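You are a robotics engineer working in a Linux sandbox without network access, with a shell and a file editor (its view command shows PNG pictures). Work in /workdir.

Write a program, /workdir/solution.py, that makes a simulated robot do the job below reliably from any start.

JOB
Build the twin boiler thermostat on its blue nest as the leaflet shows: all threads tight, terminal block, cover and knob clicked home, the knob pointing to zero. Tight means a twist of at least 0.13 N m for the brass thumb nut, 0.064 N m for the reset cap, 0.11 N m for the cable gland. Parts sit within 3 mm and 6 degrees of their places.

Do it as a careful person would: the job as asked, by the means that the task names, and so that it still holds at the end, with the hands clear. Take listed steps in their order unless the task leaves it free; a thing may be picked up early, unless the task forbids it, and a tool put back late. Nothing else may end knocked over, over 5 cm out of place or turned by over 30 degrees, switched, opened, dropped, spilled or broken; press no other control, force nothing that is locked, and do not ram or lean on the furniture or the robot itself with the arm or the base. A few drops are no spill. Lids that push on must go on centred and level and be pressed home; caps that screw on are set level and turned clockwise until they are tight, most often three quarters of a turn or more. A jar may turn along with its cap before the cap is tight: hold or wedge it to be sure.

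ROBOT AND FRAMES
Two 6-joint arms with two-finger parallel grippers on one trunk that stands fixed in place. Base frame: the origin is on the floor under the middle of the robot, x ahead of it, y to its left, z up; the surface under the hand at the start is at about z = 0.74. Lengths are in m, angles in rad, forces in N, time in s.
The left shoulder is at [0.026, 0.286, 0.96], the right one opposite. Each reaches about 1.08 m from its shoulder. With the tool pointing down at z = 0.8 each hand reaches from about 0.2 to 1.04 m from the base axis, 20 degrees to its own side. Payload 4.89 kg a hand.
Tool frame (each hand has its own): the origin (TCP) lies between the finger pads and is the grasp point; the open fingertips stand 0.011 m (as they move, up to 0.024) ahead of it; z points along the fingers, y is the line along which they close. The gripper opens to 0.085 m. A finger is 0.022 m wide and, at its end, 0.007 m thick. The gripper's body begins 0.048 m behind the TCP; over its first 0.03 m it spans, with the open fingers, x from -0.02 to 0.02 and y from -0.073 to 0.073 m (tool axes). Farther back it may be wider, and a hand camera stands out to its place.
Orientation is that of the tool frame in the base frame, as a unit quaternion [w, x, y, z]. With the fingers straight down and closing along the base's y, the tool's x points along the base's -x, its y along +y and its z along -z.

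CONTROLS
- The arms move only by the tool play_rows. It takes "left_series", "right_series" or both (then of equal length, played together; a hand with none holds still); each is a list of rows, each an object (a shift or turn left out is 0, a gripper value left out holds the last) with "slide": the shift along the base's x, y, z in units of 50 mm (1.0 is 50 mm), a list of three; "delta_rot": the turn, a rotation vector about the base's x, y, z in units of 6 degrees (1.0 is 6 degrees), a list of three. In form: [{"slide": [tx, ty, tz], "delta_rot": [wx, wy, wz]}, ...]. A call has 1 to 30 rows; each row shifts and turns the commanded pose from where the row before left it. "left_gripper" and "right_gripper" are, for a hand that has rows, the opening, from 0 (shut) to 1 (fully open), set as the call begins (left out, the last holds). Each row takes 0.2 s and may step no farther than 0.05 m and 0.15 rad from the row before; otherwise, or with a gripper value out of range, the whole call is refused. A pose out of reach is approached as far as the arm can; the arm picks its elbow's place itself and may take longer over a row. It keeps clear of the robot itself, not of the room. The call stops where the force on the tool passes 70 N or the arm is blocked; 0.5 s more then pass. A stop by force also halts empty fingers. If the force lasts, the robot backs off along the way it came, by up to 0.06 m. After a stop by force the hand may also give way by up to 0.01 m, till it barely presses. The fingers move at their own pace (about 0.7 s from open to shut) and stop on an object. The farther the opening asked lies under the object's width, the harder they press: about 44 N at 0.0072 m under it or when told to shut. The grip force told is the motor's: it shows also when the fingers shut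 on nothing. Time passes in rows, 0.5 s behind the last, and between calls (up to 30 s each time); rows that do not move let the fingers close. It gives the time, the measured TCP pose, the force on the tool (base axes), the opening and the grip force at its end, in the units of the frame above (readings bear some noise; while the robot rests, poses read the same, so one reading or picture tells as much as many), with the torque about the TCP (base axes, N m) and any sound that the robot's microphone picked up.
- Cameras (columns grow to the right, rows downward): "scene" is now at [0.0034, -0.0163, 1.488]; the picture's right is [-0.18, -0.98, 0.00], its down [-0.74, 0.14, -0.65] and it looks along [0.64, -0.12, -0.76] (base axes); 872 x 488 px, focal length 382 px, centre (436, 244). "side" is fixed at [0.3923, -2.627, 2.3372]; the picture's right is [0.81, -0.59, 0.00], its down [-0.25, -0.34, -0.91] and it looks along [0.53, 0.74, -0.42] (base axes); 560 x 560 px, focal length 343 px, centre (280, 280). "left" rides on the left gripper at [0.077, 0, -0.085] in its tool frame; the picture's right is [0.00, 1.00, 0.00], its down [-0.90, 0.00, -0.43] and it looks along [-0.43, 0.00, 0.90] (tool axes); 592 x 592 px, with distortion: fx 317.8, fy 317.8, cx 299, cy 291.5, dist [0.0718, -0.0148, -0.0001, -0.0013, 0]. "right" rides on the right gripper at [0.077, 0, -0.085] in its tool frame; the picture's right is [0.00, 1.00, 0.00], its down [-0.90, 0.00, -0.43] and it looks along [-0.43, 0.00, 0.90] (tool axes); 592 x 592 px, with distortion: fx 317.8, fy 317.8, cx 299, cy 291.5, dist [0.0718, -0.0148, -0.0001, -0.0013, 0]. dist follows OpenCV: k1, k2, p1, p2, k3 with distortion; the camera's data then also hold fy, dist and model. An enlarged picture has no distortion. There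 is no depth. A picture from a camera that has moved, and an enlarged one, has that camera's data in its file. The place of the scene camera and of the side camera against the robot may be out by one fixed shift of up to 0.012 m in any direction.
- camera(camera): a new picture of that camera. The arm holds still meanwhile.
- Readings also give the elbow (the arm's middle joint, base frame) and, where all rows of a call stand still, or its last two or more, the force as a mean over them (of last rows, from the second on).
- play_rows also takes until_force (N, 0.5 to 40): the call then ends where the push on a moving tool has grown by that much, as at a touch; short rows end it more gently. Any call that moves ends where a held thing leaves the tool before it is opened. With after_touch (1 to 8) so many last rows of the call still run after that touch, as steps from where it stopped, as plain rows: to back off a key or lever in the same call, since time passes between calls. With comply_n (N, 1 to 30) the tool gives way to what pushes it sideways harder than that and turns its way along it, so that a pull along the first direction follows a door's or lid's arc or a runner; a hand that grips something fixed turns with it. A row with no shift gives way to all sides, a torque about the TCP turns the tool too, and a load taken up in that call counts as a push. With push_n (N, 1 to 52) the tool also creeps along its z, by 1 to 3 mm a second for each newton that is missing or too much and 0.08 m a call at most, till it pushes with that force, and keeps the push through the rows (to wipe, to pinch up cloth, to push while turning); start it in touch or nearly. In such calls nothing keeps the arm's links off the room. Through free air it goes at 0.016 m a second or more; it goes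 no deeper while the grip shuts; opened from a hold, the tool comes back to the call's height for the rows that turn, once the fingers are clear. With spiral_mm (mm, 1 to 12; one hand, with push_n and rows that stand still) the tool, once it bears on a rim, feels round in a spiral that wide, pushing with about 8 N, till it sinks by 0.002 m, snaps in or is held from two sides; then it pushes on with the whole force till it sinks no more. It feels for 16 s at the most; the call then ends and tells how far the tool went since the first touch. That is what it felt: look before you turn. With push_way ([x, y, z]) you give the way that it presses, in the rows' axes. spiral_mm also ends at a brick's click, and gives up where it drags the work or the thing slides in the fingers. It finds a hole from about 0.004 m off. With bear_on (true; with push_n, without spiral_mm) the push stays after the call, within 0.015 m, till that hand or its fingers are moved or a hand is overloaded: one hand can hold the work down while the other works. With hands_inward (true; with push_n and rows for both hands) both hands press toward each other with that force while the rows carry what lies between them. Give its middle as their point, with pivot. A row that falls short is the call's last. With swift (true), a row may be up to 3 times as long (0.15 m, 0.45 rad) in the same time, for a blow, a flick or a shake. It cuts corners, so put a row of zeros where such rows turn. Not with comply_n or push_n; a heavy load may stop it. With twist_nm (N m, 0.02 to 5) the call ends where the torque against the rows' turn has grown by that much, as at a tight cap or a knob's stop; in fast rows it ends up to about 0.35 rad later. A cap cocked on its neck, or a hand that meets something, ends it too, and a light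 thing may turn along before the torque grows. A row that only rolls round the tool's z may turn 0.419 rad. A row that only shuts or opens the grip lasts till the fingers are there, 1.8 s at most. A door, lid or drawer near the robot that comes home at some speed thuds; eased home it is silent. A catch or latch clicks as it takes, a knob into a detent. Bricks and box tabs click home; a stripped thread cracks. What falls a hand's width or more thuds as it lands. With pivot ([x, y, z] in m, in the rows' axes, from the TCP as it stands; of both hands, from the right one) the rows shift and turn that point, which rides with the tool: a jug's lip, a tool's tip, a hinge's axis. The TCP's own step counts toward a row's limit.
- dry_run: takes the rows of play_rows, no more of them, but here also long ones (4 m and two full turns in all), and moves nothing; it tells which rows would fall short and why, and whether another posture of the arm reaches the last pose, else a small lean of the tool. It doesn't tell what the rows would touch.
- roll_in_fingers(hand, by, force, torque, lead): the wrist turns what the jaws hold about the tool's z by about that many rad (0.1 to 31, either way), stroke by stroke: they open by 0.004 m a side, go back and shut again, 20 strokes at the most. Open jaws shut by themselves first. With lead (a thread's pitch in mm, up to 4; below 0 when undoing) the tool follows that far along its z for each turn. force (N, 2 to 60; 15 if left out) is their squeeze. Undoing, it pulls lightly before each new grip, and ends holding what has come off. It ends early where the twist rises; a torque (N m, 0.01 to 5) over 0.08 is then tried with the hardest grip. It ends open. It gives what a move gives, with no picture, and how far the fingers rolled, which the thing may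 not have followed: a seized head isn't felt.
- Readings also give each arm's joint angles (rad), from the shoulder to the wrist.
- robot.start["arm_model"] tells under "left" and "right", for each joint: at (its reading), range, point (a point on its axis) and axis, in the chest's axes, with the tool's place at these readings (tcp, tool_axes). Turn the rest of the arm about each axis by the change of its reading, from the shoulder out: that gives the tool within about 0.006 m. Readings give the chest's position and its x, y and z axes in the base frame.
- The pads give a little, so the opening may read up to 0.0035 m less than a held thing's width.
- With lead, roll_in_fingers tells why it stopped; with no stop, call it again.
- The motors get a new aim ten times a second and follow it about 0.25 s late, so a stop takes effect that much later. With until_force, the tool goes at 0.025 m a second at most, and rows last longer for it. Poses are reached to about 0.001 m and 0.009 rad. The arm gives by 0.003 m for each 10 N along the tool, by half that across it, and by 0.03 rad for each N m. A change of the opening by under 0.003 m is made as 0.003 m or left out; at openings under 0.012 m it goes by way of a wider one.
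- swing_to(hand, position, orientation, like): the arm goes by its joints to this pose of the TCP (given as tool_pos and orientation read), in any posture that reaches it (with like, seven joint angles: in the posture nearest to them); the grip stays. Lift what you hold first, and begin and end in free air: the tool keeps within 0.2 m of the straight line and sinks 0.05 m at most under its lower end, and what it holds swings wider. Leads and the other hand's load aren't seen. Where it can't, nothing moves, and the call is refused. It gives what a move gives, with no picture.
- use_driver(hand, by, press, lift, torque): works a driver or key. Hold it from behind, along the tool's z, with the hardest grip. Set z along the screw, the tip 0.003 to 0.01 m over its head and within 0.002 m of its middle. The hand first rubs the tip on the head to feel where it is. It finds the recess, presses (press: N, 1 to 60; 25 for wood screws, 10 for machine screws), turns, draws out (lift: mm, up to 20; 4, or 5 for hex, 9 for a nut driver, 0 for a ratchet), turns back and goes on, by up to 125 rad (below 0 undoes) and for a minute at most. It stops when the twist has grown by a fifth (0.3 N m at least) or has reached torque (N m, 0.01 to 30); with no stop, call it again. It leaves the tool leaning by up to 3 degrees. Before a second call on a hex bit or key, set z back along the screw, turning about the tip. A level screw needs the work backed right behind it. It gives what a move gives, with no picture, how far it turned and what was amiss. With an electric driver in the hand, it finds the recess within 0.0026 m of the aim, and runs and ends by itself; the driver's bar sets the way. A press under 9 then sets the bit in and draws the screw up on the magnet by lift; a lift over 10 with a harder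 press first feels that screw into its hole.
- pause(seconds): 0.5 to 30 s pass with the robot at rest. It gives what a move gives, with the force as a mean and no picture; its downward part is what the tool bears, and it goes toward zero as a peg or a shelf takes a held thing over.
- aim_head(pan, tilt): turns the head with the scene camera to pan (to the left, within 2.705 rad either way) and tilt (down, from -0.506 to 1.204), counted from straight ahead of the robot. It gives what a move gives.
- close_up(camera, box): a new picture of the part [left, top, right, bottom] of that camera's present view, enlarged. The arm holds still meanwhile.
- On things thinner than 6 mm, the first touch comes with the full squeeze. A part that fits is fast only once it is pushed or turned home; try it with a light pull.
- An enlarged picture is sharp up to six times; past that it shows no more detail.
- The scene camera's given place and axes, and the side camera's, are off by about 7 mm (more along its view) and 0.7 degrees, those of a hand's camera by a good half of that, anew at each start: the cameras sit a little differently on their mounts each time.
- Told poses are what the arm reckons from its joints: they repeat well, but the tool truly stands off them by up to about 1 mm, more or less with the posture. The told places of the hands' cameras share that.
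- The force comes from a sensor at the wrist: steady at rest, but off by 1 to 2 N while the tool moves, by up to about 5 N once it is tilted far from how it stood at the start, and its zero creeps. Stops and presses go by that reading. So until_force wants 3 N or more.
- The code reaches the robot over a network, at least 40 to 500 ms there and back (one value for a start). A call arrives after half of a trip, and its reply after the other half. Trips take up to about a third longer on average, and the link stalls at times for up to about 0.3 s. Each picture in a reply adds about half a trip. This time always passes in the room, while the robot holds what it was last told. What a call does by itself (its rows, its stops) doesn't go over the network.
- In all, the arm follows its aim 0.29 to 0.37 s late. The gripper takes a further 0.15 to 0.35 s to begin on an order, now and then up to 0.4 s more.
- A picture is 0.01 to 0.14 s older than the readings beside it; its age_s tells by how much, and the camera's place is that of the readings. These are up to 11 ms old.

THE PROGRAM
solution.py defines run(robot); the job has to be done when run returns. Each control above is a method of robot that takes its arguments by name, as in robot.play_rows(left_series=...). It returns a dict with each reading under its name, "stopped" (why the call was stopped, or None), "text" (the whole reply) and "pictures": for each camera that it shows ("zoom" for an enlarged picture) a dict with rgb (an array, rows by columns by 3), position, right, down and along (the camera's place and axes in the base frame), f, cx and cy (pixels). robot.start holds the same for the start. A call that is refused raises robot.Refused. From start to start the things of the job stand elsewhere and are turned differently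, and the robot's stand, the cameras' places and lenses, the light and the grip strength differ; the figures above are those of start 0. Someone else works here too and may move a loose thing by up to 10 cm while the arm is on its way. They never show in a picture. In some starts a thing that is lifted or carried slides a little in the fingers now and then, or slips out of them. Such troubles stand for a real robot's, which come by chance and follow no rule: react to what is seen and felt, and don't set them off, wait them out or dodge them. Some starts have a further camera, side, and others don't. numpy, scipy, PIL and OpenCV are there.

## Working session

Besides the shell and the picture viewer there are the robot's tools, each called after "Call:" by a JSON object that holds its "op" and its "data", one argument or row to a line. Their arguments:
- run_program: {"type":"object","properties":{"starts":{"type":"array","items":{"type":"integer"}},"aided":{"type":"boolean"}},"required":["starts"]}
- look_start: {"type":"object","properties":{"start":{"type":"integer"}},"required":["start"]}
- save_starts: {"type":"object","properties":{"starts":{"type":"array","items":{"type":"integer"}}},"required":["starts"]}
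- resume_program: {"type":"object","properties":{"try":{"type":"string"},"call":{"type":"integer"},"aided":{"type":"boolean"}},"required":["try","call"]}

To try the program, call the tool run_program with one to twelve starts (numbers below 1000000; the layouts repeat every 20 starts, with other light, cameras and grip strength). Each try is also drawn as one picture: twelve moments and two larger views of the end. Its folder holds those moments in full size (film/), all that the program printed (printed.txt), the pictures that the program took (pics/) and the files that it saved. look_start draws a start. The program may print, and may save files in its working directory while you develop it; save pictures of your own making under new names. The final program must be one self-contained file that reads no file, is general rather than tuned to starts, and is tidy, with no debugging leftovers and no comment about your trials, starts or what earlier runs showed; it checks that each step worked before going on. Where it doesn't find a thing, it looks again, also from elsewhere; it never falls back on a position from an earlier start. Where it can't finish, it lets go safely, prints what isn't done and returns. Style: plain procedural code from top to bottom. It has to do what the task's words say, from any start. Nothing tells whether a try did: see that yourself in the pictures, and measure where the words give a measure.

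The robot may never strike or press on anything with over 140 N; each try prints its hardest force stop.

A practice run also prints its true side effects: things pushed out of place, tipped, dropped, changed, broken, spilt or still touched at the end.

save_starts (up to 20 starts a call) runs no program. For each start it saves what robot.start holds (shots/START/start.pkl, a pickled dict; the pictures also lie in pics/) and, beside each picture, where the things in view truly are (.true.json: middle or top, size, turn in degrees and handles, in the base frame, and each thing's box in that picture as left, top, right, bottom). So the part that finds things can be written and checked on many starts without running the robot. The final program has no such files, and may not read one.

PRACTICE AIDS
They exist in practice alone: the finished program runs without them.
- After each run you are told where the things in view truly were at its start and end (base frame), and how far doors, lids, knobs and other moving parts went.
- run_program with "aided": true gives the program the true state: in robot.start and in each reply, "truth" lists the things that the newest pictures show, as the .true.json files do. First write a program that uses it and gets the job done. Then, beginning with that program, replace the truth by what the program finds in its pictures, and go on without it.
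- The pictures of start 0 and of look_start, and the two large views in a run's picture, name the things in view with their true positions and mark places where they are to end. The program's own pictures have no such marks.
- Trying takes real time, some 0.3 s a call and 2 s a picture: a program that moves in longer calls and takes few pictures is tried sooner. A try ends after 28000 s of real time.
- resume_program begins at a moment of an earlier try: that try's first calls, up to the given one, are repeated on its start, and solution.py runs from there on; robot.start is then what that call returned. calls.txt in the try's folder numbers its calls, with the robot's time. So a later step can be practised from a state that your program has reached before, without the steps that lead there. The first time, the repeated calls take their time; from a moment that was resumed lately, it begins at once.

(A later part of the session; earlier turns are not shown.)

```bash
cd /workdir && cat dev/harness.py dev/fallen.py dev/mock.py dev/env.py dev/noplan.py dev/build.sh dev/mockall.sh dev/world.py dev/stock.py dev/vw.py
```

```text
# ================================================================ DEV HARNESS
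import os, sys, pickle, time, glob
sys.path.insert(0,'/workdir/dev')
np.set_printoptions(precision=2,suppress=True,linewidth=170)
_src=open('/workdir/dev/env.py').read(); exec(_src[_src.index('def overlay'):_src.index('def rectify')])
H=SimpleNamespace(cmd={},n=0,t=0,log=open('log.txt','w'),pic=0,start=int(os.getcwd().split('start')[-1].split('_')[0]),t0=time.time(),last=None)
os.makedirs('ov',exist_ok=True); os.makedirs('vw',exist_ok=True)
_print=print
def print(*a,**k):
    _print(*a,**k); _print(*a,file=H.log,flush=True)
def log(*a): _print(*a,file=H.log,flush=True)
_order=order
def order(name,**a):
    hh=a.get('hand') or a.get('camera') or ('left' if 'left_series' in a else 'right')
    raw=lambda:frame(Rotation.from_quat(np.roll(cell.reading[hh+'_orientation'],-1)).as_matrix(),cell.reading[hh+'_tool_pos'])
    if hh in SIDE and hh not in H.cmd: H.cmd[hh]=raw()
    r=_order(name,**a); err=''
    if hh in SIDE:
        for row in a.get(hh+'_series',[]): H.cmd[hh]=frame(turn(np.radians(6*np.array(row.get('delta_rot',[0,0,0.]))))@H.cmd[hh][:3,:3],H.cmd[hh][:3,3]+.05*np.array(row.get('slide',[0,0,0.])))
        err=f"e{(raw()-H.cmd[hh])[:3,3]*1000}{np.degrees(rotvec(raw()[:3,:3]@H.cmd[hh][:3,:3].T))}"
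        if r['stopped'] or 'push_n' in a or name=='roll_in_fingers' or np.linalg.norm((raw()-H.cmd[hh])[:3,3])>.005: H.cmd[hh]=raw(); err+='!'
        if name=='close_up': log('      pic',err)
    H.n+=1; H.t=r.get('t',H.t); H.last=r
    if name!='close_up':
        h=a.get('hand') or ('left' if 'left_series' in a else 'right')
        rest={k:(len(v) if k.endswith('series') else round(v,3) if isinstance(v,float) else v) for k,v in a.items()}
        extra={k:v for k,v in r.items() if not k.startswith(('left','right','chest','head','pictures','text','truth')) and k!='t' and v}
        p=apply(inverse(cell.nest),tool(h)[:3,3])*1000 if cell.nest is not None else 0
        log(f"    #{H.n} {H.t:.1f} {name} {rest} -> {p} F{np.array(r[h+'_ft_force']).round(1)} Tz{r[h+'_wrist_torque'][2]:.3f} gap{finger_gap(h):.1f} g{r[h+'_gripper_force']:.0f} {err}",{k:str(v)[:90] for k,v in extra.items()} or '')
        if name!='play_rows' or 'push_n' in a or 'twist_nm' in a or 'ound' in r['text'] or ('!' in err and not r['stopped']): log('       |',' / '.join(l for l in r['text'].split('\n') if not l.startswith(('left_','right_','chest','head','t:','truth')))[:700])
    return r
MODELS={id(k.model):n for n,k in KINDS.items()}; MODELS.update({id(m):n for n,(m,_) in FIXTURES.items()})
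def delta(new,old,model):
    d=(apply(new,model.middle)-apply(old,model.middle))*1000; return f"d{d} r{np.degrees(rotvec(new[:3,:3]@old[:3,:3].T))}"
def snap(tag,view,items,others=()):
    im=overlay(view,items,None,420,others,k=1,rad=9); cv2.putText(im,f'{H.n} {tag}',(3,14),0,.5,(0,255,255),1,cv2.LINE_AA)
    H.pic+=1; cv2.imwrite(f'ov/{H.n:04d}_{H.pic:04d}_{tag.split()[0]}.jpg',im,[cv2.IMWRITE_JPEG_QUALITY,85])
def dump(tag,**kw):
    def enc(x):
        if isinstance(x,SimpleNamespace) and hasattr(x,'rgb'):
            return dict(view=1,png=cv2.imencode('.jpg',x.rgb[...,::-1],[cv2.IMWRITE_JPEG_QUALITY,97,cv2.IMWRITE_JPEG_SAMPLING_FACTOR,cv2.IMWRITE_JPEG_SAMPLING_FACTOR_444])[1],f=x.f,centre=x.centre,told=x.told,camera=x.camera,blockers=enc(x.blockers),tool=getattr(x,'tool',None),gap=finger_gap(x.camera) if x.camera in SIDE else 0)
        if isinstance(x,SimpleNamespace) and hasattr(x,'slabs'): return ('model',MODELS.get(id(x),'leaflet' if x is LEAFLET else 'panel' if x is BACK_PANEL else 'room' if x is LEAFLET_ROOM else 'gripper'))
        if isinstance(x,(list,tuple)): return [enc(y) for y in x]
        return x
    pickle.dump(dict({k:enc(v) for k,v in kw.items()},mount=dict(MOUNT_ERROR),cream=dict(CREAM),nest=cell.nest),open(f'vw/{H.n:04d}_{H.pic:04d}_{tag}.pkl','wb'))
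def where(kind,pose):
    q=inverse(cell.nest)@pose; return f"{(apply(q,kind.model.middle)*1000).round(0)} up{q[2,:3].round(2)}"
def stamp(): return f"[{H.n} t{H.t:.0f} r{time.time()-H.t0:.0f}]"
def wrap():
    def deco(g):
        name=g.__name__[2:]; f=globals()[name]
        def w(*a,**k): return g(f,*a,**k)
        globals()[name]=w
    return deco
def caller(k=3): return sys._getframe(k).f_code.co_name
def parts_state(): return [{**{k:v for k,v in vars(p).items() if k!='trace'},'kind':p.kind.name} for p in cell.parts]
H.quiet=False
@wrap()
def w_refit(f,kind,pose,views,reach,spread,others=()):
    new,s=f(kind,pose,views,reach,spread,others); ride=views[-1].told is CAMERA_MOUNT
    log(f"      fit {kind.name}{' in hand' if ride else ''} v{len(views)} {delta(new,pose,kind.model)} s{s:.2f}"+(f" at {apply(new,kind.model.middle)*1000}" if ride else ''))
    if not H.quiet:
        snap(f"{kind.name}{' hand' if ride else ''} {s:.2f}",views[-1],[(kind.model,new)],others); dump(kind.name,views=views,pose=pose,new=new,others=others,ride=ride)
    return new,s
@wrap()
def w_fit_group(f,things,pivot,views,reach,spread,others=()):
    m,s=f(things,pivot,views,reach,spread,others)
    if caller()!='fit_pose':
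        log(f"      group v{len(views)} d{(apply(m,pivot[:3,3])-pivot[:3,3])*1000} r{np.degrees(rotvec(m[:3,:3]))} s{s:.2f}")
        snap(f'group {s:.2f}',views[-1],[(a,m@b) for a,b in things]); dump('group',views=views,things=things,pivot=pivot,motion=m)
    elif caller(4)=='look_in_hand': H.scores.append(s)
    return m,s
@wrap()
def w_picture_in_hand(f,part):
    H.view=f(part); return H.view
@wrap()
def w_look_in_hand(f,part):
    H.scores=[]; old,trace=part.in_hand,part.trace; H.view=None; s=f(part); pads=at(z=fingertip(part.width)-3); sh=(part.in_hand@inverse(old)@pads-pads)[:3,3]/MM
    msg=f"      in hand {part.kind.name} {s} scores {np.array(H.scores)} pads{sh} r{np.degrees(rotvec(part.in_hand[:3,:3]@old[:3,:3].T))} n{len(trace.points)}{'' if trace is not part.kind.model else ' MODEL'} gap{finger_gap(part.hand):.1f}"
    (print if not s or old is not part.in_hand else log)(msg)
    if H.view is not None: snap(f'trace {part.kind.name} {s}',H.view,[(trace,part.in_hand)]); dump('trace',views=[H.view],kind=part.kind.name,old=old,new=part.in_hand,width=part.width)
    return s
@wrap()
def w_plan_push(f,part,things):
    m=f(part,things); print(' ',stamp(),'PUSH',part.kind.name,where(part.kind,part.pose),m and (m.hand,m.start[:3,2].round(2),(cell.nest[:3,:3].T@m.shift*1000).round())); return m
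@wrap()
def w_travel(f,hand,goal,gap=None):
    n=H.n; r=f(hand,goal,gap)
    if not r: print('      travel failed',hand,caller(3),H.n-n,'calls',H.last and H.n>n and (H.last['stopped'] or H.last['text'][:160]))
    return r
@wrap()
def w_plan_move(f,part,goals,things):
    t=time.time(); m=f(part,goals,things)
    tl=lambda T:f"{np.degrees(np.arccos(min(1,-T[2,2]))):.0f}"
    if m is None: print(' ',stamp(),'NO PLAN',part.kind.name,where(part.kind,part.pose),f'{time.time()-t:.0f}s'); dump('noplan',parts=parts_state(),leaflet=cell.walls[0][1],index=[p is part for p in cell.parts].index(True))
    else: print(f"  {stamp()} {part.kind.name} {where(part.kind,part.pose)} {m.hand} w{m.width:.0f} z{apply(inverse(part.pose)@m.take,[0,0,fingertip(m.width)*MM])[2]*1000:.1f} {tl(m.take)}>{tl(m.wanted@inverse(part.pose)@m.take)} way{m.way[2]:.1f} to {'SEAT' if m.target.seat else m.target.base or where(part.kind,m.target.pose)} {time.time()-t:.0f}s")
    return m
@wrap()
def w_take(f,part,plan):
    r=f(part,plan)
    if not r: print('   ',stamp(),'TAKE FAILED',part.kind.name,'lost' if part.pose is None else 'held' if cell.held else 'replan')
    return r
@wrap()
def w_put(f,part,plan):
    r=f(part,plan)
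    if not r: print('   ',stamp(),'PUT FAILED',part.kind.name,'lost' if part.pose is None else 'held' if cell.held else 'down')
    return r
@wrap()
def w_height_over(f,part,wanted):
    h=f(part,wanted); H.heights.append(round(h,2)); return h
@wrap()
def w_insert(f,part,wanted,plan):
    H.heights=[]; n=H.n; r=f(part,wanted,plan); off=(tool(part.hand)@part.in_hand-wanted)[:2,3]*1000
    (log if r and H.n-n<2 and not plan.target.seat else print)(f"      insert {part.kind.name} {r} h{list(dict.fromkeys(map(float,H.heights)))} off{off} calls{H.n-n}"); return r
@wrap()
def w_tighten(f,part,place,least):
    n=H.n; r=f(part,place,least); print(f"      tighten {part.kind.name} {r:.3f} calls{H.n-n}"); return r
@wrap()
def w_spin(f,hand,by,rest=0,**k):
    r=f(hand,by,rest,**k)
    if 'twist_nm' in k: H.turned=getattr(H,'turned',0)+r
    return r
@wrap()
def w_screw_down(f,part):
    H.turned=0; r=f(part); print(f"      screw {part.kind.name} {r} turned {H.turned:.2f}"); return r
@wrap()
def w_stayed(f,part,wanted,exactly):
    r=f(part,wanted,exactly); (log if r else print)(f"      stayed {part.kind.name} {r}",delta(part.pose,wanted,part.kind.model) if r else '',[s for s in cell.sounds if s]); return r
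@wrap()
def w_search(f,kind,views,low,high,known,anyhow=False):
    t=time.time(); r=f(kind,views,low,high,known,anyhow)
    (log if r and not H.surveyed and r.edges>.5 else print)(f"      search {kind.name}{' anyhow' if anyhow else ''} {time.time()-t:.0f}s",f"e{r.edges:.2f} c{r.colours:.2f} {where(kind,r.pose)}" if r else None)
    if r:
        m=kind.model; v=max(views_of(m,r.pose,views),key=lambda v:len(sampled_skin(v,m,r.pose,known)[0])/len(m.skin)+share_in_view(v,m,r.pose))
        H.pic+=1; cv2.imwrite(f'ov/{H.n:04d}_{H.pic:04d}_search.jpg',overlay(v,[(m,r.pose)],1.3,420,known,rad=9),[cv2.IMWRITE_JPEG_QUALITY,85])
    return r
H.surveyed=False
@wrap()
def w_take_stock(f,views,low,high,wanted=None):
    dump('stock',views=views,low=low,high=high,parts=parts_state(),leaflet=cell.walls[0][1],wanted=wanted and wanted.kind.name,offset=dict(cell.offset))
    before=[p.pose for p in cell.parts]; H.quiet=True; f(views,low,high,wanted); H.quiet=False
    for p,b in zip(cell.parts,before):
        if b is not None and (p.pose is None or apart(p.kind,p.pose,b)>2*MM): print('      stock:',p.kind.name,'was',where(p.kind,b),'now',p.pose is not None and where(p.kind,p.pose))
@wrap()
def w_look_for(f,part):
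    print('   ',stamp(),'LOOK FOR',part.kind.name,part.last is not None and where(part.kind,part.last),'tumbled'*part.tumbled); f(part)
    print('   ',stamp(),'->',part.pose is not None and where(part.kind,part.pose))
@wrap()
def w_set_aside(f,part):
    print('   ',stamp(),'SET ASIDE',part.kind.name,f'gap{finger_gap(part.hand):.1f}'); f(part)
@wrap()
def w_press_on(f,part,place):
    print('   ',stamp(),'PRESS ON',part.kind.name); f(part,place)
@wrap()
def w_calibrate(f,hand,views):
    r=f(hand,views); print('calibrate',hand,len(views),f'{r[2]:.2f}',np.degrees(r[1]),MOUNT_ERROR[hand][:3,3]*1000,np.degrees(rotvec(MOUNT_ERROR[hand][:3,:3]))); return r
@wrap()
def w_next_move(f,parts,seat):
    checkpoint()
    if H.t>H.limit or os.path.exists('/workdir/STOP'): raise SystemExit('time guard')
    return f(parts,seat)
H.limit=2600
def checkpoint():
    st={k:v for k,v in vars(cell).items() if k not in('robot','parts','walls','fixtures','reading')}
    st['parts']=parts_state(); st['leaflet']=cell.walls[0][1]
    os.makedirs('/workdir/keep/ck',exist_ok=True); pickle.dump((st,dict(MOUNT_ERROR),dict(CREAM),H.n),open(f'/workdir/keep/ck/{H.start}_{H.t:.2f}.pkl','wb'))
    log(f'CHECKPOINT call {H.n} t {H.t:.2f}')
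def restore(robot):
    H.t=robot.start['t']
    if H.t==0: return False
    f=min(glob.glob(f'/workdir/keep/ck/{H.start}_*.pkl'),key=lambda f:abs(float(f.split('_')[-1][:-4])-H.t)); print('restore',f,H.t)
    st,m,c,H.n=pickle.load(open(f,'rb')); MOUNT_ERROR.update(m); CREAM.update(c); lf=st.pop('leaflet'); parts=st.pop('parts'); vars(cell).update(st); set_nest(cell.nest)
    cell.walls=[(LEAFLET,lf),(BACK_PANEL,cell.nest)]; cell.parts=[SimpleNamespace(**{**vars(new_part(None)),**p,'kind':KINDS[p['kind']]}) for p in parts]
    return True
def rss():
    import resource; return resource.getrusage(resource.RUSAGE_SELF).ru_maxrss//1024
@wrap()
def w_survey_bench(f):
    r=restore(cell.robot) or f(); H.skip=sum(p.seated for p in cell.parts); H.surveyed=True
    print(stamp(),'surveyed',r,'missing',[p.kind.name for p in cell.parts if p.pose is None],'rss',rss(),'nest',cell.nest[:3,3],np.degrees(rotvec(cell.nest[:3,:3]))[2].round(1)); return r
@wrap()
def w_build_in(f,kind,seat):
    if H.skip: H.skip-=1; return True
    for _ in range(2):
        try: return f(kind,seat)
        except Exception:
            import traceback; print('EXCEPTION',traceback.format_exc())
            if cell.held is not None: set_aside(cell.held)
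    return False
@wrap()
def w_run(f,robot):
    try: f(robot)
    except SystemExit as e: print('ABORT',e)
    print(stamp(),'end rss',rss())
"""fallen.py N seed kinds...: can the planner recover a part from each stable pose on the bench?"""
exec(open('/workdir/dev/noplan.py').read().split("_w=way_out")[0])
from scipy.spatial import ConvexHull
def com(m):
    g=np.random.default_rng(0).uniform(m.low,m.high,(40000,3)); return g[clearance(m,g,MM)<0].mean(0)
def stable_ups(k):
    m=k.model; c=com(m); h=ConvexHull(m.corners); eq=h.equations; ups=[]
    for n in np.unique(eq.round(4),axis=0):
        foot=c-(n[:3]@c+n[3])*n[:3]
        if (eq[:,:3]@foot+eq[:,3]).max()<2e-5:
            u=-n[:3]
            if k.round: u=np.array([np.hypot(*u[:2]),0,u[2]])
            if len(k.turns)==2: u=u*[1,1,1] if (u[0],u[1])>(-1e-3,-1e-3) or u[0]>1e-3 else u*[-1,-1,1]
            if k.name in('knob',) and abs(u[2])<.3: u=np.round(u)*[1,1,0] if abs(u[:2]).max()>.95 else None
            if u is not None and all(angle(u,v)>.2 for v in ups): ups.append(unit(u))
    return ups
def scene(name,L):
    world(L); i=[n for n,_ in STEPS].index(name); i+=STEPS[i+1:i+2] and STEPS[i+1][0]==name or 0
    for n,s in STEPS[:i]:
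        p=[p for p in cell.parts if p.kind.name==n and not p.seated][0]; p.pose=cell.nest@ON_NEST@s; p.seated=True
    return [p for p in cell.parts if p.kind.name==name and not p.seated][0],cell.nest@ON_NEST@STEPS[i][1]
def drop(part,up,rng,gap=.012):
    m=part.kind.model
    while True:
        rot=turn(UP*rng.uniform(0,7))@aligning(up,UP); spot=apply(cell.nest,[rng.uniform(-.35,.35),rng.uniform(-.15,.2),0])
        pose=frame(rot,spot-(rot@m.middle)*[1,1,0]-(m.corners@rot[2]).min()*UP); pts=points_near(obstacles(part),spot,m.radius+.03)
        if not len(pts) or clearance(m,apply(inverse(pose),pts),.03).min()>gap:
            if overlap(m,pose,obstacles(part))<.0005: part.pose=pose; return
LAYOUTS=[L for L in range(20) if os.path.exists(f'/workdir/keep/survey/found{L}.pkl') and len(pickle.load(open(f'/workdir/keep/survey/found{L}.pkl','rb'))[1])==20]
_cc=cheapest_chain
def cheapest_chain(*a):
    global CH
    r=_cc(*a); CH=r[0]; return r
if __name__=='__main__':
  for name in sys.argv[3:]:
    for up in stable_ups(KINDS[name]):
        rng=np.random.default_rng(int(sys.argv[2])); out=[]; t=time.time()
        for _ in range(int(sys.argv[1])):
            part,seat=scene(name,rng.choice(LAYOUTS)); drop(part,up,rng)
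            m=plan_move(part,[stop_at(seat,'nest',True)],obstacles(part))
            if m: out.append(str(len(CH)))
            else:
                s=stop_at(part.pose); th=obstacles(part); rate_stop(part.kind,grasps_of(part.kind),s,th,skylines(th,.005)); out.append('-' if np.isfinite(s.costs).any() else 'X')
        print(name,up.round(2),''.join(out),f'{time.time()-t:.0f}s',flush=True)
"""logic smoke test: kinematic fake robot, vision stubbed, random failures"""
exec(open('/workdir/dev/env.py').read())
import random,collections
L=int(sys.argv[1]); P=float(sys.argv[2]); random.seed(int(sys.argv[3]) if len(sys.argv)>3 else 0)
bad=lambda k=1:random.random()<P*k
class R:
    class Refused(Exception): pass
    def __init__(s):
        s.start=pickle.load(open(f'/workdir/shots/{L}/start.pkl','rb')); s.t=0; s.n=0; s.turned=0
        s.T={h:frame(Rotation.from_quat(np.roll(s.start[h+'_orientation'],-1)).as_matrix(),s.start[h+'_tool_pos']) for h in SIDE}; s.gap={h:.085 for h in SIDE}
    def rep(s,stopped=None,tq=0,**k):
        s.n+=1; r=dict(stopped=stopped,t=s.t,pictures={},**k)
        for h in SIDE: r.update({h+'_tool_pos':s.T[h][:3,3].tolist(),h+'_orientation':np.roll(Rotation.from_matrix(s.T[h][:3,:3]).as_quat(),1).tolist(),h+'_finger_gap':s.gap[h],h+'_ft_force':[0,0,0],h+'_wrist_torque':[0,0,tq]})
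        return r
    def play_rows(s,**a):
        h='left' if 'left_series' in a else 'right'; rows=a[h+'_series']; assert 1<=len(rows)<=30; st=None; s.t+=.7+.2*len(rows); json.dumps(a)
        if h+'_gripper' in a:
            g=a[h+'_gripper']*.085; p=cell.held or s.part
            s.gap[h]=g if p is None or g>p.width*MM else 0 if s.gap[h]==0 or bad(.3) and not cell.held else p.width*MM
        for r in rows:
            d=np.array(r['slide'])*.05; w=np.radians(6*np.array(r['delta_rot'])); roll=np.linalg.norm(np.cross(w,s.T[h][:3,2]))<1e-3 and np.linalg.norm(d)<1e-6
            assert np.linalg.norm(d)<=.05 and np.linalg.norm(w)<=(.419 if roll else .15),(d,w)
            s.T[h]=frame(turn(w)@s.T[h][:3,:3],s.T[h][:3,3]+d)
            if 'twist_nm' in a:
                s.turned+=np.linalg.norm(w)
                if s.turned>THREADS[cell.held.kind.name][0]*6.28 or bad(.02): st='twist'; break
        if cell.held is None: s.turned=0
        if 'until_force' in a and sys._getframe(5).f_code.co_name in('insert','press_on'):
            s.T[h][2,3]+=.007+(.008 if bad(2) else 0); st='force'
        elif 'until_force' in a and bad(.2): st='force'
        if cell.held and 'until_force' not in a and len(rows)>4 and 'twist_nm' not in a and bad(.1): s.gap[h]=0; st='left the tool'; print('   DROP')
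        if 'spiral_mm' in a and bad(5): s.T[h][2,3]-=.008
        return s.rep(st,.2 if cell.held and s.gap[h]<(cell.held.width+1)*MM and (s.turned>THREADS.get(cell.held.kind.name,(99,))[0]*6.28 or bad(.1)) else 0,**({'heard':'snap'} if 'push_n' in a and not bad(4) else {}))
    def roll_in_fingers(s,**a): json.dumps(a); assert abs(a['by'])<=31; print('   undo',a); s.turned=0; return s.rep()
    def close_up(s,camera,box):
        s.t+=.3; E=s.T[camera]@CAMERA_MOUNT; json.dumps(box); assert min(box)>=0 and max(box)<=592
        r=s.rep(); r['pictures']={'zoom':dict(rgb=np.zeros((8,8,3),np.uint8),position=E[:3,3],right=E[:3,0],down=E[:3,1],along=E[:3,2],f=600,cx=4,cy=4)}; return r
robot=R(); robot.part=None
if os.path.exists(f'/workdir/keep/survey/state{L}.pkl'):
    _d=pickle.load(open(f'/workdir/keep/survey/state{L}.pkl','rb')); lf,found,N=_d['leaflet'],_d['parts'],_d['nest']; cal={h:(0,N) for h in SIDE}
else: cal=pickle.load(open(f'/workdir/keep/survey/cal{L}.pkl','rb')); lf,found=pickle.load(open(f'/workdir/keep/survey/found{L}.pkl','rb'))
calibrate=lambda h,v:(print('cal',h,len(v)) or cal[h][1],np.zeros(2),.7); balance=lambda h,v:0; find_leaflet=lambda v:lf; find_nest=lambda v:cal['right'][1]
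fit_pose_real=fit_pose
def refit(kind,pose,views,*a): return pose,(.2 if bad(.5) else .8)
colour_score=lambda *a:1; traced=lambda *a:None; nudged=lambda p,v:p.pose; views_of=lambda *a:[]
def look_in_hand(p):
    if bad(): p.in_hand=at(z=2.5)@p.in_hand
    return holding(p) and not bad(.3)
_fg=fit_group
def fit_group(things,*a): return _fg(things,*a) if not cell.parts else (np.eye(4),.8)
def search(kind,views,low,high,known,anyhow=False):
    assert len(views)>=2,len(views)
    for n,p in found:
        if n==kind.name and overlap(kind.model,p,known)<.003 and not any(np.allclose(p[:2,3],q[:2,3],atol=.003) for m,q in known if m is kind.model):
            return SimpleNamespace(pose=p,edges=.7,score=1) if not bad() else None
_take=take
def take(part,plan):
    robot.part=part; r=_take(part,plan); print(f'[{robot.n} t{robot.t:.0f} r{time.time()-t0:.0f}]',part.kind.name,plan.hand,'->',plan.target.base,'ok' if r else 'TAKE FAILED',flush=True); return r
for _n in('push_clear','set_aside','look_for','press_on','move_away','pictures_around','bench_pictures'):
    def _w(f,n):
        def g(*a): r=f(*a); print('   ',n,a[0].kind.name if a and hasattr(a[0],'kind') else '',len(r) if isinstance(r,list) else ''); return r
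        return g
    globals()[_n]=_w(globals()[_n],_n)
_rt=route
def route(*a):
    r=_rt(*a)
    if r is None: print('    noroute',a[0],posture(a[0],np.array(a[1:3]))[0].round(2).tolist())
    return r
_nm=next_move
def next_move(parts,seat):
    r=_nm(parts,seat)
    if r[1] is None or r[0].kind is not parts[0].kind:
        f=f'/tmp/noplan{L}_{robot.n}.pkl'; print('    dump',f)
        pickle.dump(dict(parts=[{**{k:v for k,v in vars(p).items() if k!='trace'},'kind':p.kind.name} for p in cell.parts],leaflet=cell.walls[0][1],index=[p is parts[0] for p in cell.parts].index(True),nest=cell.nest),open(f,'wb'))
    return r
t0=time.time(); run(robot)
import resource; print('rss',resource.getrusage(0).ru_maxrss//1024)
"""dev: exec the source files into one namespace"""
import glob,sys,pickle,time,os,json
sys.path.insert(0,'/workdir/dev')
for _f in sorted(glob.glob('/workdir/src/*.py')): exec(compile(open(_f).read(),_f,'exec'))
np.set_printoptions(precision=3,suppress=True,linewidth=170)
from sheet import sheet
def overlay(view,items,crop=None,size=None,others=(),k=2,col=(255,0,255),rad=12):
    im=cv2.resize(view.rgb[...,::-1],None,fx=k,fy=k,interpolation=cv2.INTER_CUBIC); U=[np.zeros((0,2))]
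    for model,pose in items:
        local=inverse(eye_pose(view))@pose
        ch=facing_edges(model,inverse(local)[:3,3]); ch=ch[unblocked(view,model,pose,model.points[ch],[o for o in items if o[1] is not pose]+list(others))]
        U.append((pixels(view,apply(local,model.points[ch]))+.5)*k-.5)
    U=np.concatenate(U)
    lo=np.zeros(2,int); hi=np.array(im.shape[1::-1])
    if crop and len(U):
        c=(U.min(0)+U.max(0))/2; r=min((U.max(0)-U.min(0)).max()/2*float(crop)*1.1+8,hi.min()/2); lo=np.clip(c-r,0,hi-2*r).astype(int); hi=lo+int(2*r)
    im=im[lo[1]:hi[1],lo[0]:hi[0]]; s=(size or 592)/im.shape[1]; im=cv2.resize(im,None,fx=s,fy=s,interpolation=cv2.INTER_AREA if s<1 else cv2.INTER_CUBIC)
    for u in (U-lo+.5)*s-.5: cv2.circle(im,tuple((u*16).round().astype(int).tolist()),rad,col,-1,cv2.LINE_AA,4)
    return im
def rectify(view,pose,xr,yr,k,z=0):
    X,Y=np.meshgrid(np.arange(xr[0],xr[1],1/k),np.arange(yr[1],yr[0],-1/k)); P=np.stack([X,Y,X*0+z],-1)*MM
    return lookup(view.rgb,pixels(view,apply(inverse(eye_pose(view))@pose,P)))[...,::-1].copy()
def load_survey(s):
    d=pickle.load(open(f'/workdir/keep/survey/{s}.pkl','rb'))
    for i,v in enumerate(d['views']):
        v.rgb=cv2.imdecode(v.png,1)[...,::-1].copy(); v.i=i; v.whole=None
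        if v.camera in SIDE: v.blockers=[(gripper_shape(round(v.gap),6),v.tool)]
    return d
def survey(L):
    d=load_survey(L); cal=pickle.load(open(f'/workdir/keep/survey/cal{L}.pkl','rb'))
    for h in cal: MOUNT_ERROR[h]=cal[h][0]
    N=cal['right'][1].copy(); N[:3,3]=(N[:3,3]+cal['left'][1][:3,3])/2; set_nest(N); cell.table=N[2,3]
    d['vs']=[v for v in d['views'] if v.tag in('survey','near')]
    for v in d['views']:
        if v.camera in SIDE: v.told=shifted(v.told,N[:3,3]-cal[v.camera][1][:3,3]); v.blockers=[(m,shifted(p,N[:3,3]-cal[v.camera][1][:3,3])) for m,p in v.blockers]
    d['truth']=json.load(open(f'/workdir/shots/{L}/pics/000_scene.true.json'))['things']
    return d
LAYOUTS=(0,1,2,3,4,5,6,7,8,9,12,16)
exec(open('/workdir/dev/world.py').read())
def load_state(f):
    d=pickle.load(open(f,'rb')); set_nest(d['nest']); cell.table=d['nest'][2,3]; cell.walls=[(LEAFLET,d['leaflet']),(BACK_PANEL,cell.nest)]
    cell.parts=[SimpleNamespace(**{**vars(new_part(None)),**p,'kind':KINDS[p['kind']]}) for p in d['parts']]; return cell.parts[d['index']]
def name_of(p): return ([n for n,(m,q) in cell.fixtures.items() if q is p]+[q.kind.name for q in cell.parts if q.pose is p]+['wall'])[0]
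_w=way_out
def way_out(kind,stop,tp,width,others):
    r=_w(kind,stop,tp,width,others)
    if r is None:
        around=[thing for thing in others if not any(thing[1] is pose for _, pose in base_things(stop.base))]
        swept=np.array([shifted(tp,UP*k) for k in np.arange(0.004,0.12,0.006)])
        print('    no way',stop.base,'slack' if stop.slack else '',tl(tp),'part:',[name_of(p) for m,p in around if not part_passes(kind.model,stop.pose,UP,[(m,p)],-stop.slack if stop.slack else 1.5*MM)],
              'hand:',[name_of(p) for m,p in others if room_for_gripper(swept,width+6,width+3,points_near([(m,p)],tp[:3,3],.25)).min()<=.5])
    return r
if __name__=='__main__':
  for f in sys.argv[1:]:
    part=load_state(f); kind=part.kind; g=grasps_of(kind); things=obstacles(part); maps=skylines(things,.005); print(f,kind.name,where(kind,part.pose),base_of(part))
    s=stop_at(part.pose); rate_stop(kind,g,s,things,maps); ok=np.isfinite(s.costs).any(axis=2); print('  source ok',ok.sum(1),'leans',np.unique(np.degrees(g.leans[ok.any(0)]).round()))
    if not ok.any():
        for t in things:
            s=stop_at(part.pose); rest=[o for o in things if o is not t]; rate_stop(kind,g,s,rest,skylines(rest,.005))
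            if np.isfinite(s.costs).any(): print('    free without',name_of(t[1]))
    seat=cell.nest@ON_NEST@STEPS[sum(p.seated for p in cell.parts)][1]
    s2=stop_at(seat,'nest',True); rate_stop(kind,g,s2,things,maps); oks=np.isfinite(s2.costs).any(axis=2); print('  seat ok',oks.sum(1),[np.unique(np.degrees(g.leans[o]).round()) for o in oks],'common',(ok&oks).sum(1))
    for r in resting_stops(kind,things)[:3]:
        rate_stop(kind,g,r,things,maps); ok2=np.isfinite(r.costs).any(axis=2); print('   ',r.base,ok2.sum(1),[np.unique(np.degrees(g.leans[o]).round()) for o in ok2],'common',(ok&ok2).sum(1),'with seat',(ok2&oks).sum(1))
    m=plan_move(part,[s2],things); print('  plan',m and (m.hand,m.target.base))
#!/bin/bash
# build.sh [main file] [extra python line]
cd /workdir; cat src/*.py > solution.py
if [ -n "$1" ]; then cat dev/harness.py dev/$1.py >> solution.py; echo "$2" >> solution.py; fi
python3 -m py_compile solution.py
#!/bin/bash
# mockall.sh P seed layouts...
cd /workdir; export OMP_NUM_THREADS=1 OPENBLAS_NUM_THREADS=1; P=$1; S=$2; shift; shift
printf '%s\n' "$@" | xargs -P2 -I{} sh -c "timeout 500 python3 dev/mock.py {} $P $S > /tmp/mk{}.txt 2>&1"
for L in "$@"; do echo "== $L: $(grep -c ' ok' /tmp/mk$L.txt) $(grep -v ' ok' /tmp/mk$L.txt | grep -v -e '^cal' -e bench_pic -e pictures_around| tr -s ' ' | tr '\n' ';' | cut -c1-600) || $(grep 'None ok' /tmp/mk$L.txt | awk '{print $4}' | tr '\n' ' ') $(grep ' ok' /tmp/mk$L.txt | tail -1)"; done
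exec(open('/workdir/dev/env.py').read())
def world(L):
    cal=pickle.load(open(f'/workdir/keep/survey/cal{L}.pkl','rb')); N=cal['right'][1].copy(); N[:3,3]=(N[:3,3]+cal['left'][1][:3,3])/2; set_nest(N); cell.table=N[2,3]
    lf,found=pickle.load(open(f'/workdir/keep/survey/found{L}.pkl','rb'))
    cell.walls=[(LEAFLET,lf),(BACK_PANEL,N)]; cell.parts=[new_part(KINDS[n]) for n,p in found]
    for q,(n,p) in zip(cell.parts,found): q.pose=p
def where(kind,pose):
    q=inverse(cell.nest)@pose; return f"{(apply(q,kind.model.middle)*1000).round(0)} up{q[2,:3].round(2)} z{q[:3,2].round(2)}"
def tl(T): return f"{np.degrees(np.arccos(min(1,-T[2,2]))):.0f}{'^' if T[2,0]>.1 else 'v' if T[2,0]<-.1 else ''}"
"""redo take_stock on a dumped survey; saves keep/survey/state{L}.pkl"""
exec(open('/workdir/dev/vw.py').read())
f=sys.argv[1]; d=loadvw(f); L=int(f.split('start')[1].split('/')[0])%20
cell.walls=[(LEAFLET,d.leaflet),(BACK_PANEL,cell.nest)]
cell.parts=[new_part(kind) for kind in KINDS.values() for name, _ in STEPS if name == kind.name]
_s=search
def search(kind,views,low,high,known,anyhow=False):
    t=time.time(); r=_s(kind,views,low,high,known,anyhow)
    q=r and inverse(cell.nest)@r.pose
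    print(f'  {kind.name:9s} {time.time()-t:.0f}s',r and f'e{r.edges:.2f} c{r.colours:.2f} {(apply(q,kind.model.middle)*1000).round()} up{q[2,:3].round(2)}',flush=True); return r
take_stock(d.views,*WHOLE_BENCH)
pickle.dump(dict(parts=[(p.kind.name,p.pose) for p in cell.parts],leaflet=d.leaflet,nest=cell.nest),open(f'/workdir/keep/survey/state{L}.pkl','wb'))
truth=json.load(open(f'/workdir/shots/{L}/pics/000_scene.true.json'))['things']
ims=[]
for p in cell.parts:
    if p.pose is None: print('MISSING',p.kind.name); continue
    m=p.kind.model; known=obstacles(p); v=max(views_of(m,p.pose,d.views),key=lambda v:len(sampled_skin(v,m,p.pose,known)[0])/len(m.skin)+share_in_view(v,m,p.pose))
    ims.append(cv2.resize(overlay(v,[(m,p.pose)],1.3,300,known,rad=9),(300,300)))
ims+=[np.zeros_like(ims[0])]*(20-len(ims))
cv2.imwrite(f'/workdir/view/found{L}.jpg',np.vstack([np.hstack(ims[i:i+5]) for i in range(0,20,5)]))
exec(open('/workdir/dev/env.py').read())
def model_of(n): return KINDS[n].model if n in KINDS else FIXTURES[n][0] if n in FIXTURES else {'leaflet':LEAFLET,'panel':BACK_PANEL,'room':LEAFLET_ROOM}[n]
def loadvw(f):
    d=pickle.load(open(f,'rb')); MOUNT_ERROR.update(d['mount']); CREAM.update(d['cream']); set_nest(d['nest']); cell.table=d['nest'][2,3]
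    def dec(x,gap=0):
        if isinstance(x,dict) and x.get('view'):
            v=SimpleNamespace(**x); v.rgb=cv2.imdecode(x['png'],1)[...,::-1].copy(); v.cache={}; v.whole=None; v.blockers=dec(x['blockers'],x['gap'])
            if np.allclose(v.told,CAMERA_MOUNT): v.told=CAMERA_MOUNT
            return v
        if isinstance(x,tuple) and x[0]=='model': return gripper_shape(round(gap),6) if x[1]=='gripper' else model_of(x[1])
        if isinstance(x,list): return [dec(y,gap) for y in x]
        return x
    out=SimpleNamespace(**{k:dec(v) for k,v in d.items()}); out.name=f.split('_')[-1][:-4]; out.n=int(os.path.basename(f)[:4]); out.f=f
    return out
def files(run,name='*'): return sorted(glob.glob(f'/workdir/runs/{run}*/vw/*_{name}.pkl'))
```

```bash
cd /workdir && sed -n 1,218p src/10_geometry.py
```

```text
import cv2
import numpy as np
from functools import lru_cache
from itertools import product
from scipy.spatial import cKDTree
from scipy.spatial.transform import Rotation
from types import SimpleNamespace

# ---------------------------------------------------------------- rigid motions

MM = 0.001
UP = np.array([0.0, 0.0, 1.0])


def unit(v):
    v = np.asarray(v, float)
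    return v / np.maximum(np.linalg.norm(v, axis=-1, keepdims=True), 1e-12)


def turn(rotvec):
    return cv2.Rodrigues(np.asarray(rotvec, float))[0]


def rotvec(rot):
    return Rotation.from_matrix(rot).as_rotvec()


def frame(rot=None, pos=(0, 0, 0)):
    pose = np.eye(4)
    if rot is not None:
        pose[:3, :3] = rot
    pose[:3, 3] = pos
    return pose


def at(x=0.0, y=0.0, z=0.0, yaw=0.0):
    """A pose from millimetres and a turn about z."""
    return frame(turn([0, 0, yaw]), (x * MM, y * MM, z * MM))


def inverse(pose):
    return frame(pose[:3, :3].T, -pose[:3, :3].T @ pose[:3, 3])


def apply(pose, points):
    return np.asarray(points) @ pose[:3, :3].T + pose[:3, 3]


def shifted(pose, shift):
    return frame(pose[:3, :3], pose[:3, 3] + shift)


def twist(x):
    return frame(turn(x[3:6]), x[:3])


def angle(a, b):
    return float(np.arccos(np.clip(unit(a) @ unit(b), -1, 1)))


def aligning(a, b):
    """The least rotation that takes direction a to direction b."""
    axis = np.cross(a, b)
    if np.linalg.norm(axis) < 1e-9:
        axis = np.cross(a, [0.6, 0.8, 0.0]) if abs(unit(a)[2]) > 0.5 else np.cross(a, UP)
    return turn(unit(axis) * angle(a, b))


# ---------------------------------------------------------------- shapes
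# A shape is a union of stacks; a stack is a pile of convex polygons (given in mm).


def stack(rings, colour, solid=True):
    return SimpleNamespace(rings=np.array(rings, float) * MM, colour=colour, solid=solid)


def box(x0, x1, y0, y1, z0, z1, colour, bevel=0.0):
    def ring(z, inset):
        a, b, c, d = x0 + inset, x1 - inset, y0 + inset, y1 - inset
        if not bevel:
            return [(a, c, z), (b, c, z), (b, d, z), (a, d, z)]
        e = bevel - 0.6 * inset
        return [(a, c + e, z), (a + e, c, z), (b - e, c, z), (b, c + e, z),
                (b, d - e, z), (b - e, d, z), (a + e, d, z), (a, d - e, z)]
    levels = [(z0, bevel), (z0 + bevel, 0), (z1 - bevel, 0), (z1, bevel)] if bevel else [(z0, 0), (z1, 0)]
    return stack([ring(*level) for level in levels], colour)


def lathe(x, y, profile, colour, sides=None, solid=True):
    """A turned body from (radius, height) pairs; with sides, a prism with its corners at that radius."""
    n = sides or (12 if max(r for r, _ in profile) < 4.9 else 24)
    grow = 1.0 if sides else 1.0 + (np.pi / n) ** 2 / 4
    steps = np.arange(n) * 2 * np.pi / n
    return stack([[(x + grow * r * np.cos(a), y + grow * r * np.sin(a), z) for a in steps] for r, z in profile],
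                 colour, solid)


def rod(x, y, radius, z0, z1, colour, sides=None):
    return lathe(x, y, [(radius, z0), (radius, z1)], colour, sides)


def bore(x, y, radius, z0, z1):
    return lathe(x, y, [(radius, z0), (radius, z1)], None, solid=False)


def stack_normals(rings):
    following = np.roll(rings, -1, axis=1)
    return unit(np.cross(following[1:] - rings[:-1], rings[1:] - following[:-1]))


def stack_edges(part):
    """Ends of each edge and the normals of the two faces that meet in it."""
    rings, sides = part.rings, stack_normals(part.rings) * (1 if part.solid else -1)
    cap = np.tile(UP, (1, rings.shape[1], 1))
    faces = np.concatenate([-cap, sides, cap])
    edges = np.stack([rings, np.roll(rings, -1, axis=1), faces[:-1], faces[1:]], axis=2).reshape(-1, 4, 3)
    if not part.solid:
        return edges
    ribs = np.stack([rings[:-1], rings[1:], np.roll(sides, 1, axis=1), sides], axis=2).reshape(-1, 4, 3)
    return np.concatenate([edges, ribs])


def stack_slabs(part):
    """The stack's convex layers as (bounding planes, corners, colour)."""
    slabs = []
    for low, high, normals in zip(part.rings, part.rings[1:], stack_normals(part.rings)):
        if high[0, 2] - low[0, 2] > 0.05 * MM:
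            planes = np.tile([0.0, 0.0, 1.0, -high[0, 2]], (26, 1))
            planes[1] = [0.0, 0.0, -1.0, low[0, 2]]
            planes[2:2 + len(low)] = np.column_stack([normals, -np.sum(normals * low, axis=1)])
            slabs.append((planes, np.concatenate([low, high]), part.colour))
    return slabs


def stack_skin(part, step, rng):
    """Points strewn evenly over the stack's surface, with their normals."""
    rings = np.concatenate([np.broadcast_to(part.rings[:1].mean(axis=1), part.rings[:1].shape), part.rings,
                            np.broadcast_to(part.rings[-1:].mean(axis=1), part.rings[:1].shape)])
    following = np.roll(rings, -1, axis=1)
    corners = np.concatenate([np.stack([rings[:-1], following[:-1], following[1:]], axis=2),
                              np.stack([rings[:-1], following[1:], rings[1:]], axis=2)]).reshape(-1, 3, 3)
    normals = np.cross(corners[:, 1] - corners[:, 0], corners[:, 2] - corners[:, 0])
    area = np.cumsum(np.linalg.norm(normals, axis=1) / 2)
    count = int(area[-1] / step ** 2) + 1
    chosen = np.searchsorted(area, (np.arange(count) + 0.5) * area[-1] / count)
    return np.einsum('nk,nkj->nj', rng.dirichlet([1, 1, 1], count), corners[chosen]), unit(normals[chosen])


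def shape(step, *parts, crease=0.6):
    """Edge samples, surface samples and convex layers of a model, sampled every step millimetres.
    An edge counts as sharp where the cosine between its faces' normals is under crease."""
    step *= MM
    edges = np.concatenate([stack_edges(part) for part in parts])
    length = np.linalg.norm(edges[:, 1] - edges[:, 0], axis=1)
    count = np.ceil(length / step + 1e-6).astype(int)
    index = np.repeat(np.arange(len(edges)), count)
    share = np.concatenate([(np.arange(n) + 0.5) / n for n in count])[:, None]
    planes, slabs, paints = zip(*[slab for part in parts if part.solid for slab in stack_slabs(part)])
    corners = np.concatenate(slabs)
    model = SimpleNamespace(
        step=step, index=index, share=share, low=corners.min(axis=0), high=corners.max(axis=0),
        points=edges[index, 0] * (1 - share) + edges[index, 1] * share,
        tangents=unit(edges[index, 1] - edges[index, 0]), faces=edges[index, 2:], weights=(length / count / step)[index],
        sharp=np.sum(edges[index, 2] * edges[index, 3], axis=1) < crease,
        planes=np.array(planes), slabs=slabs, paints=paints, corners=corners, templates={},
        centres=np.array([c.mean(axis=0) for c in slabs]),
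        radii=np.array([np.linalg.norm(c - c.mean(axis=0), axis=1).max() for c in slabs]))
    model.middle = (model.low + model.high) / 2
    model.radius = np.linalg.norm(corners - model.middle, axis=1).max()
    rng = np.random.default_rng(0)
    skins = [(*stack_skin(part, step, rng), part.colour) for part in parts if part.solid]
    skin, normals = np.concatenate([s[0] for s in skins]), np.concatenate([s[1] for s in skins])
    colours = np.concatenate([[s[2]] * len(s[0]) for s in skins])
    keep = clearance(model, skin + 0.2 * MM * normals, MM) > 0
    for part in parts:
        if not part.solid:
            low, high = part.rings[0].mean(axis=0), part.rings[-1].mean(axis=0)
            wide = np.linalg.norm(part.rings[0, 0] - low)
            keep &= (np.linalg.norm(skin[:, :2] - low[:2], axis=1) > wide) | (skin[:, 2] < low[2] - 0.1 * MM) \
                | (skin[:, 2] > high[2] + 0.1 * MM)
    model.skin, model.normals, model.colours = skin[keep], normals[keep], colours[keep]
    model.cloud = np.concatenate([model.skin, model.points[model.sharp]])
    return model


def squared_distances(a, b):
    return np.sum(a * a, axis=1)[:, None] - 2 * a @ b.T + np.sum(b * b, axis=1)


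def clearance(model, points, limit):
    """Distance of each point from the model, negative inside, at most limit."""
    result = np.full(len(points), limit, float)
    near = np.flatnonzero(np.all((points > model.low - limit) & (points < model.high + limit), axis=1))
    for some in np.array_split(near, len(near) // 2000 + 1):
        i, s = np.nonzero(squared_distances(points[some], model.centres) < (model.radii + limit) ** 2)
        planes = model.planes[s]
        depth = np.einsum('nkj,nj->nk', planes[..., :3], points[some[i]]) + planes[..., 3]
        np.minimum.at(result, some[i], depth.max(axis=1))
    return result


def hidden(model, points, eye, shrink=0.3 * MM):
    """Which points the model hides from the eye; all in the model's frame."""
    way = points - eye
    far = np.linalg.norm(way, axis=1)
    way /= far[:, None]
    centres = model.centres - eye
    along = way @ centres.T
    i, s = np.nonzero((np.sum(centres ** 2, axis=1) - along ** 2 < model.radii ** 2)
                      & (along - model.radii < far[:, None]))
    outside = (model.planes[..., :3] @ eye + model.planes[..., 3] + shrink)[s]
    slope = np.einsum('nkj,nj->nk', model.planes[s, :, :3], way[i]) + 1e-12
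    crossing = -outside / slope
    enter = np.where(slope < 0, crossing, 0).max(axis=1)
    leave = np.where(slope > 0, crossing, far[i, None]).min(axis=1)
    result = np.zeros(len(points), bool)
    result[i[enter < np.minimum(leave, far[i])]] = True
    return result
```

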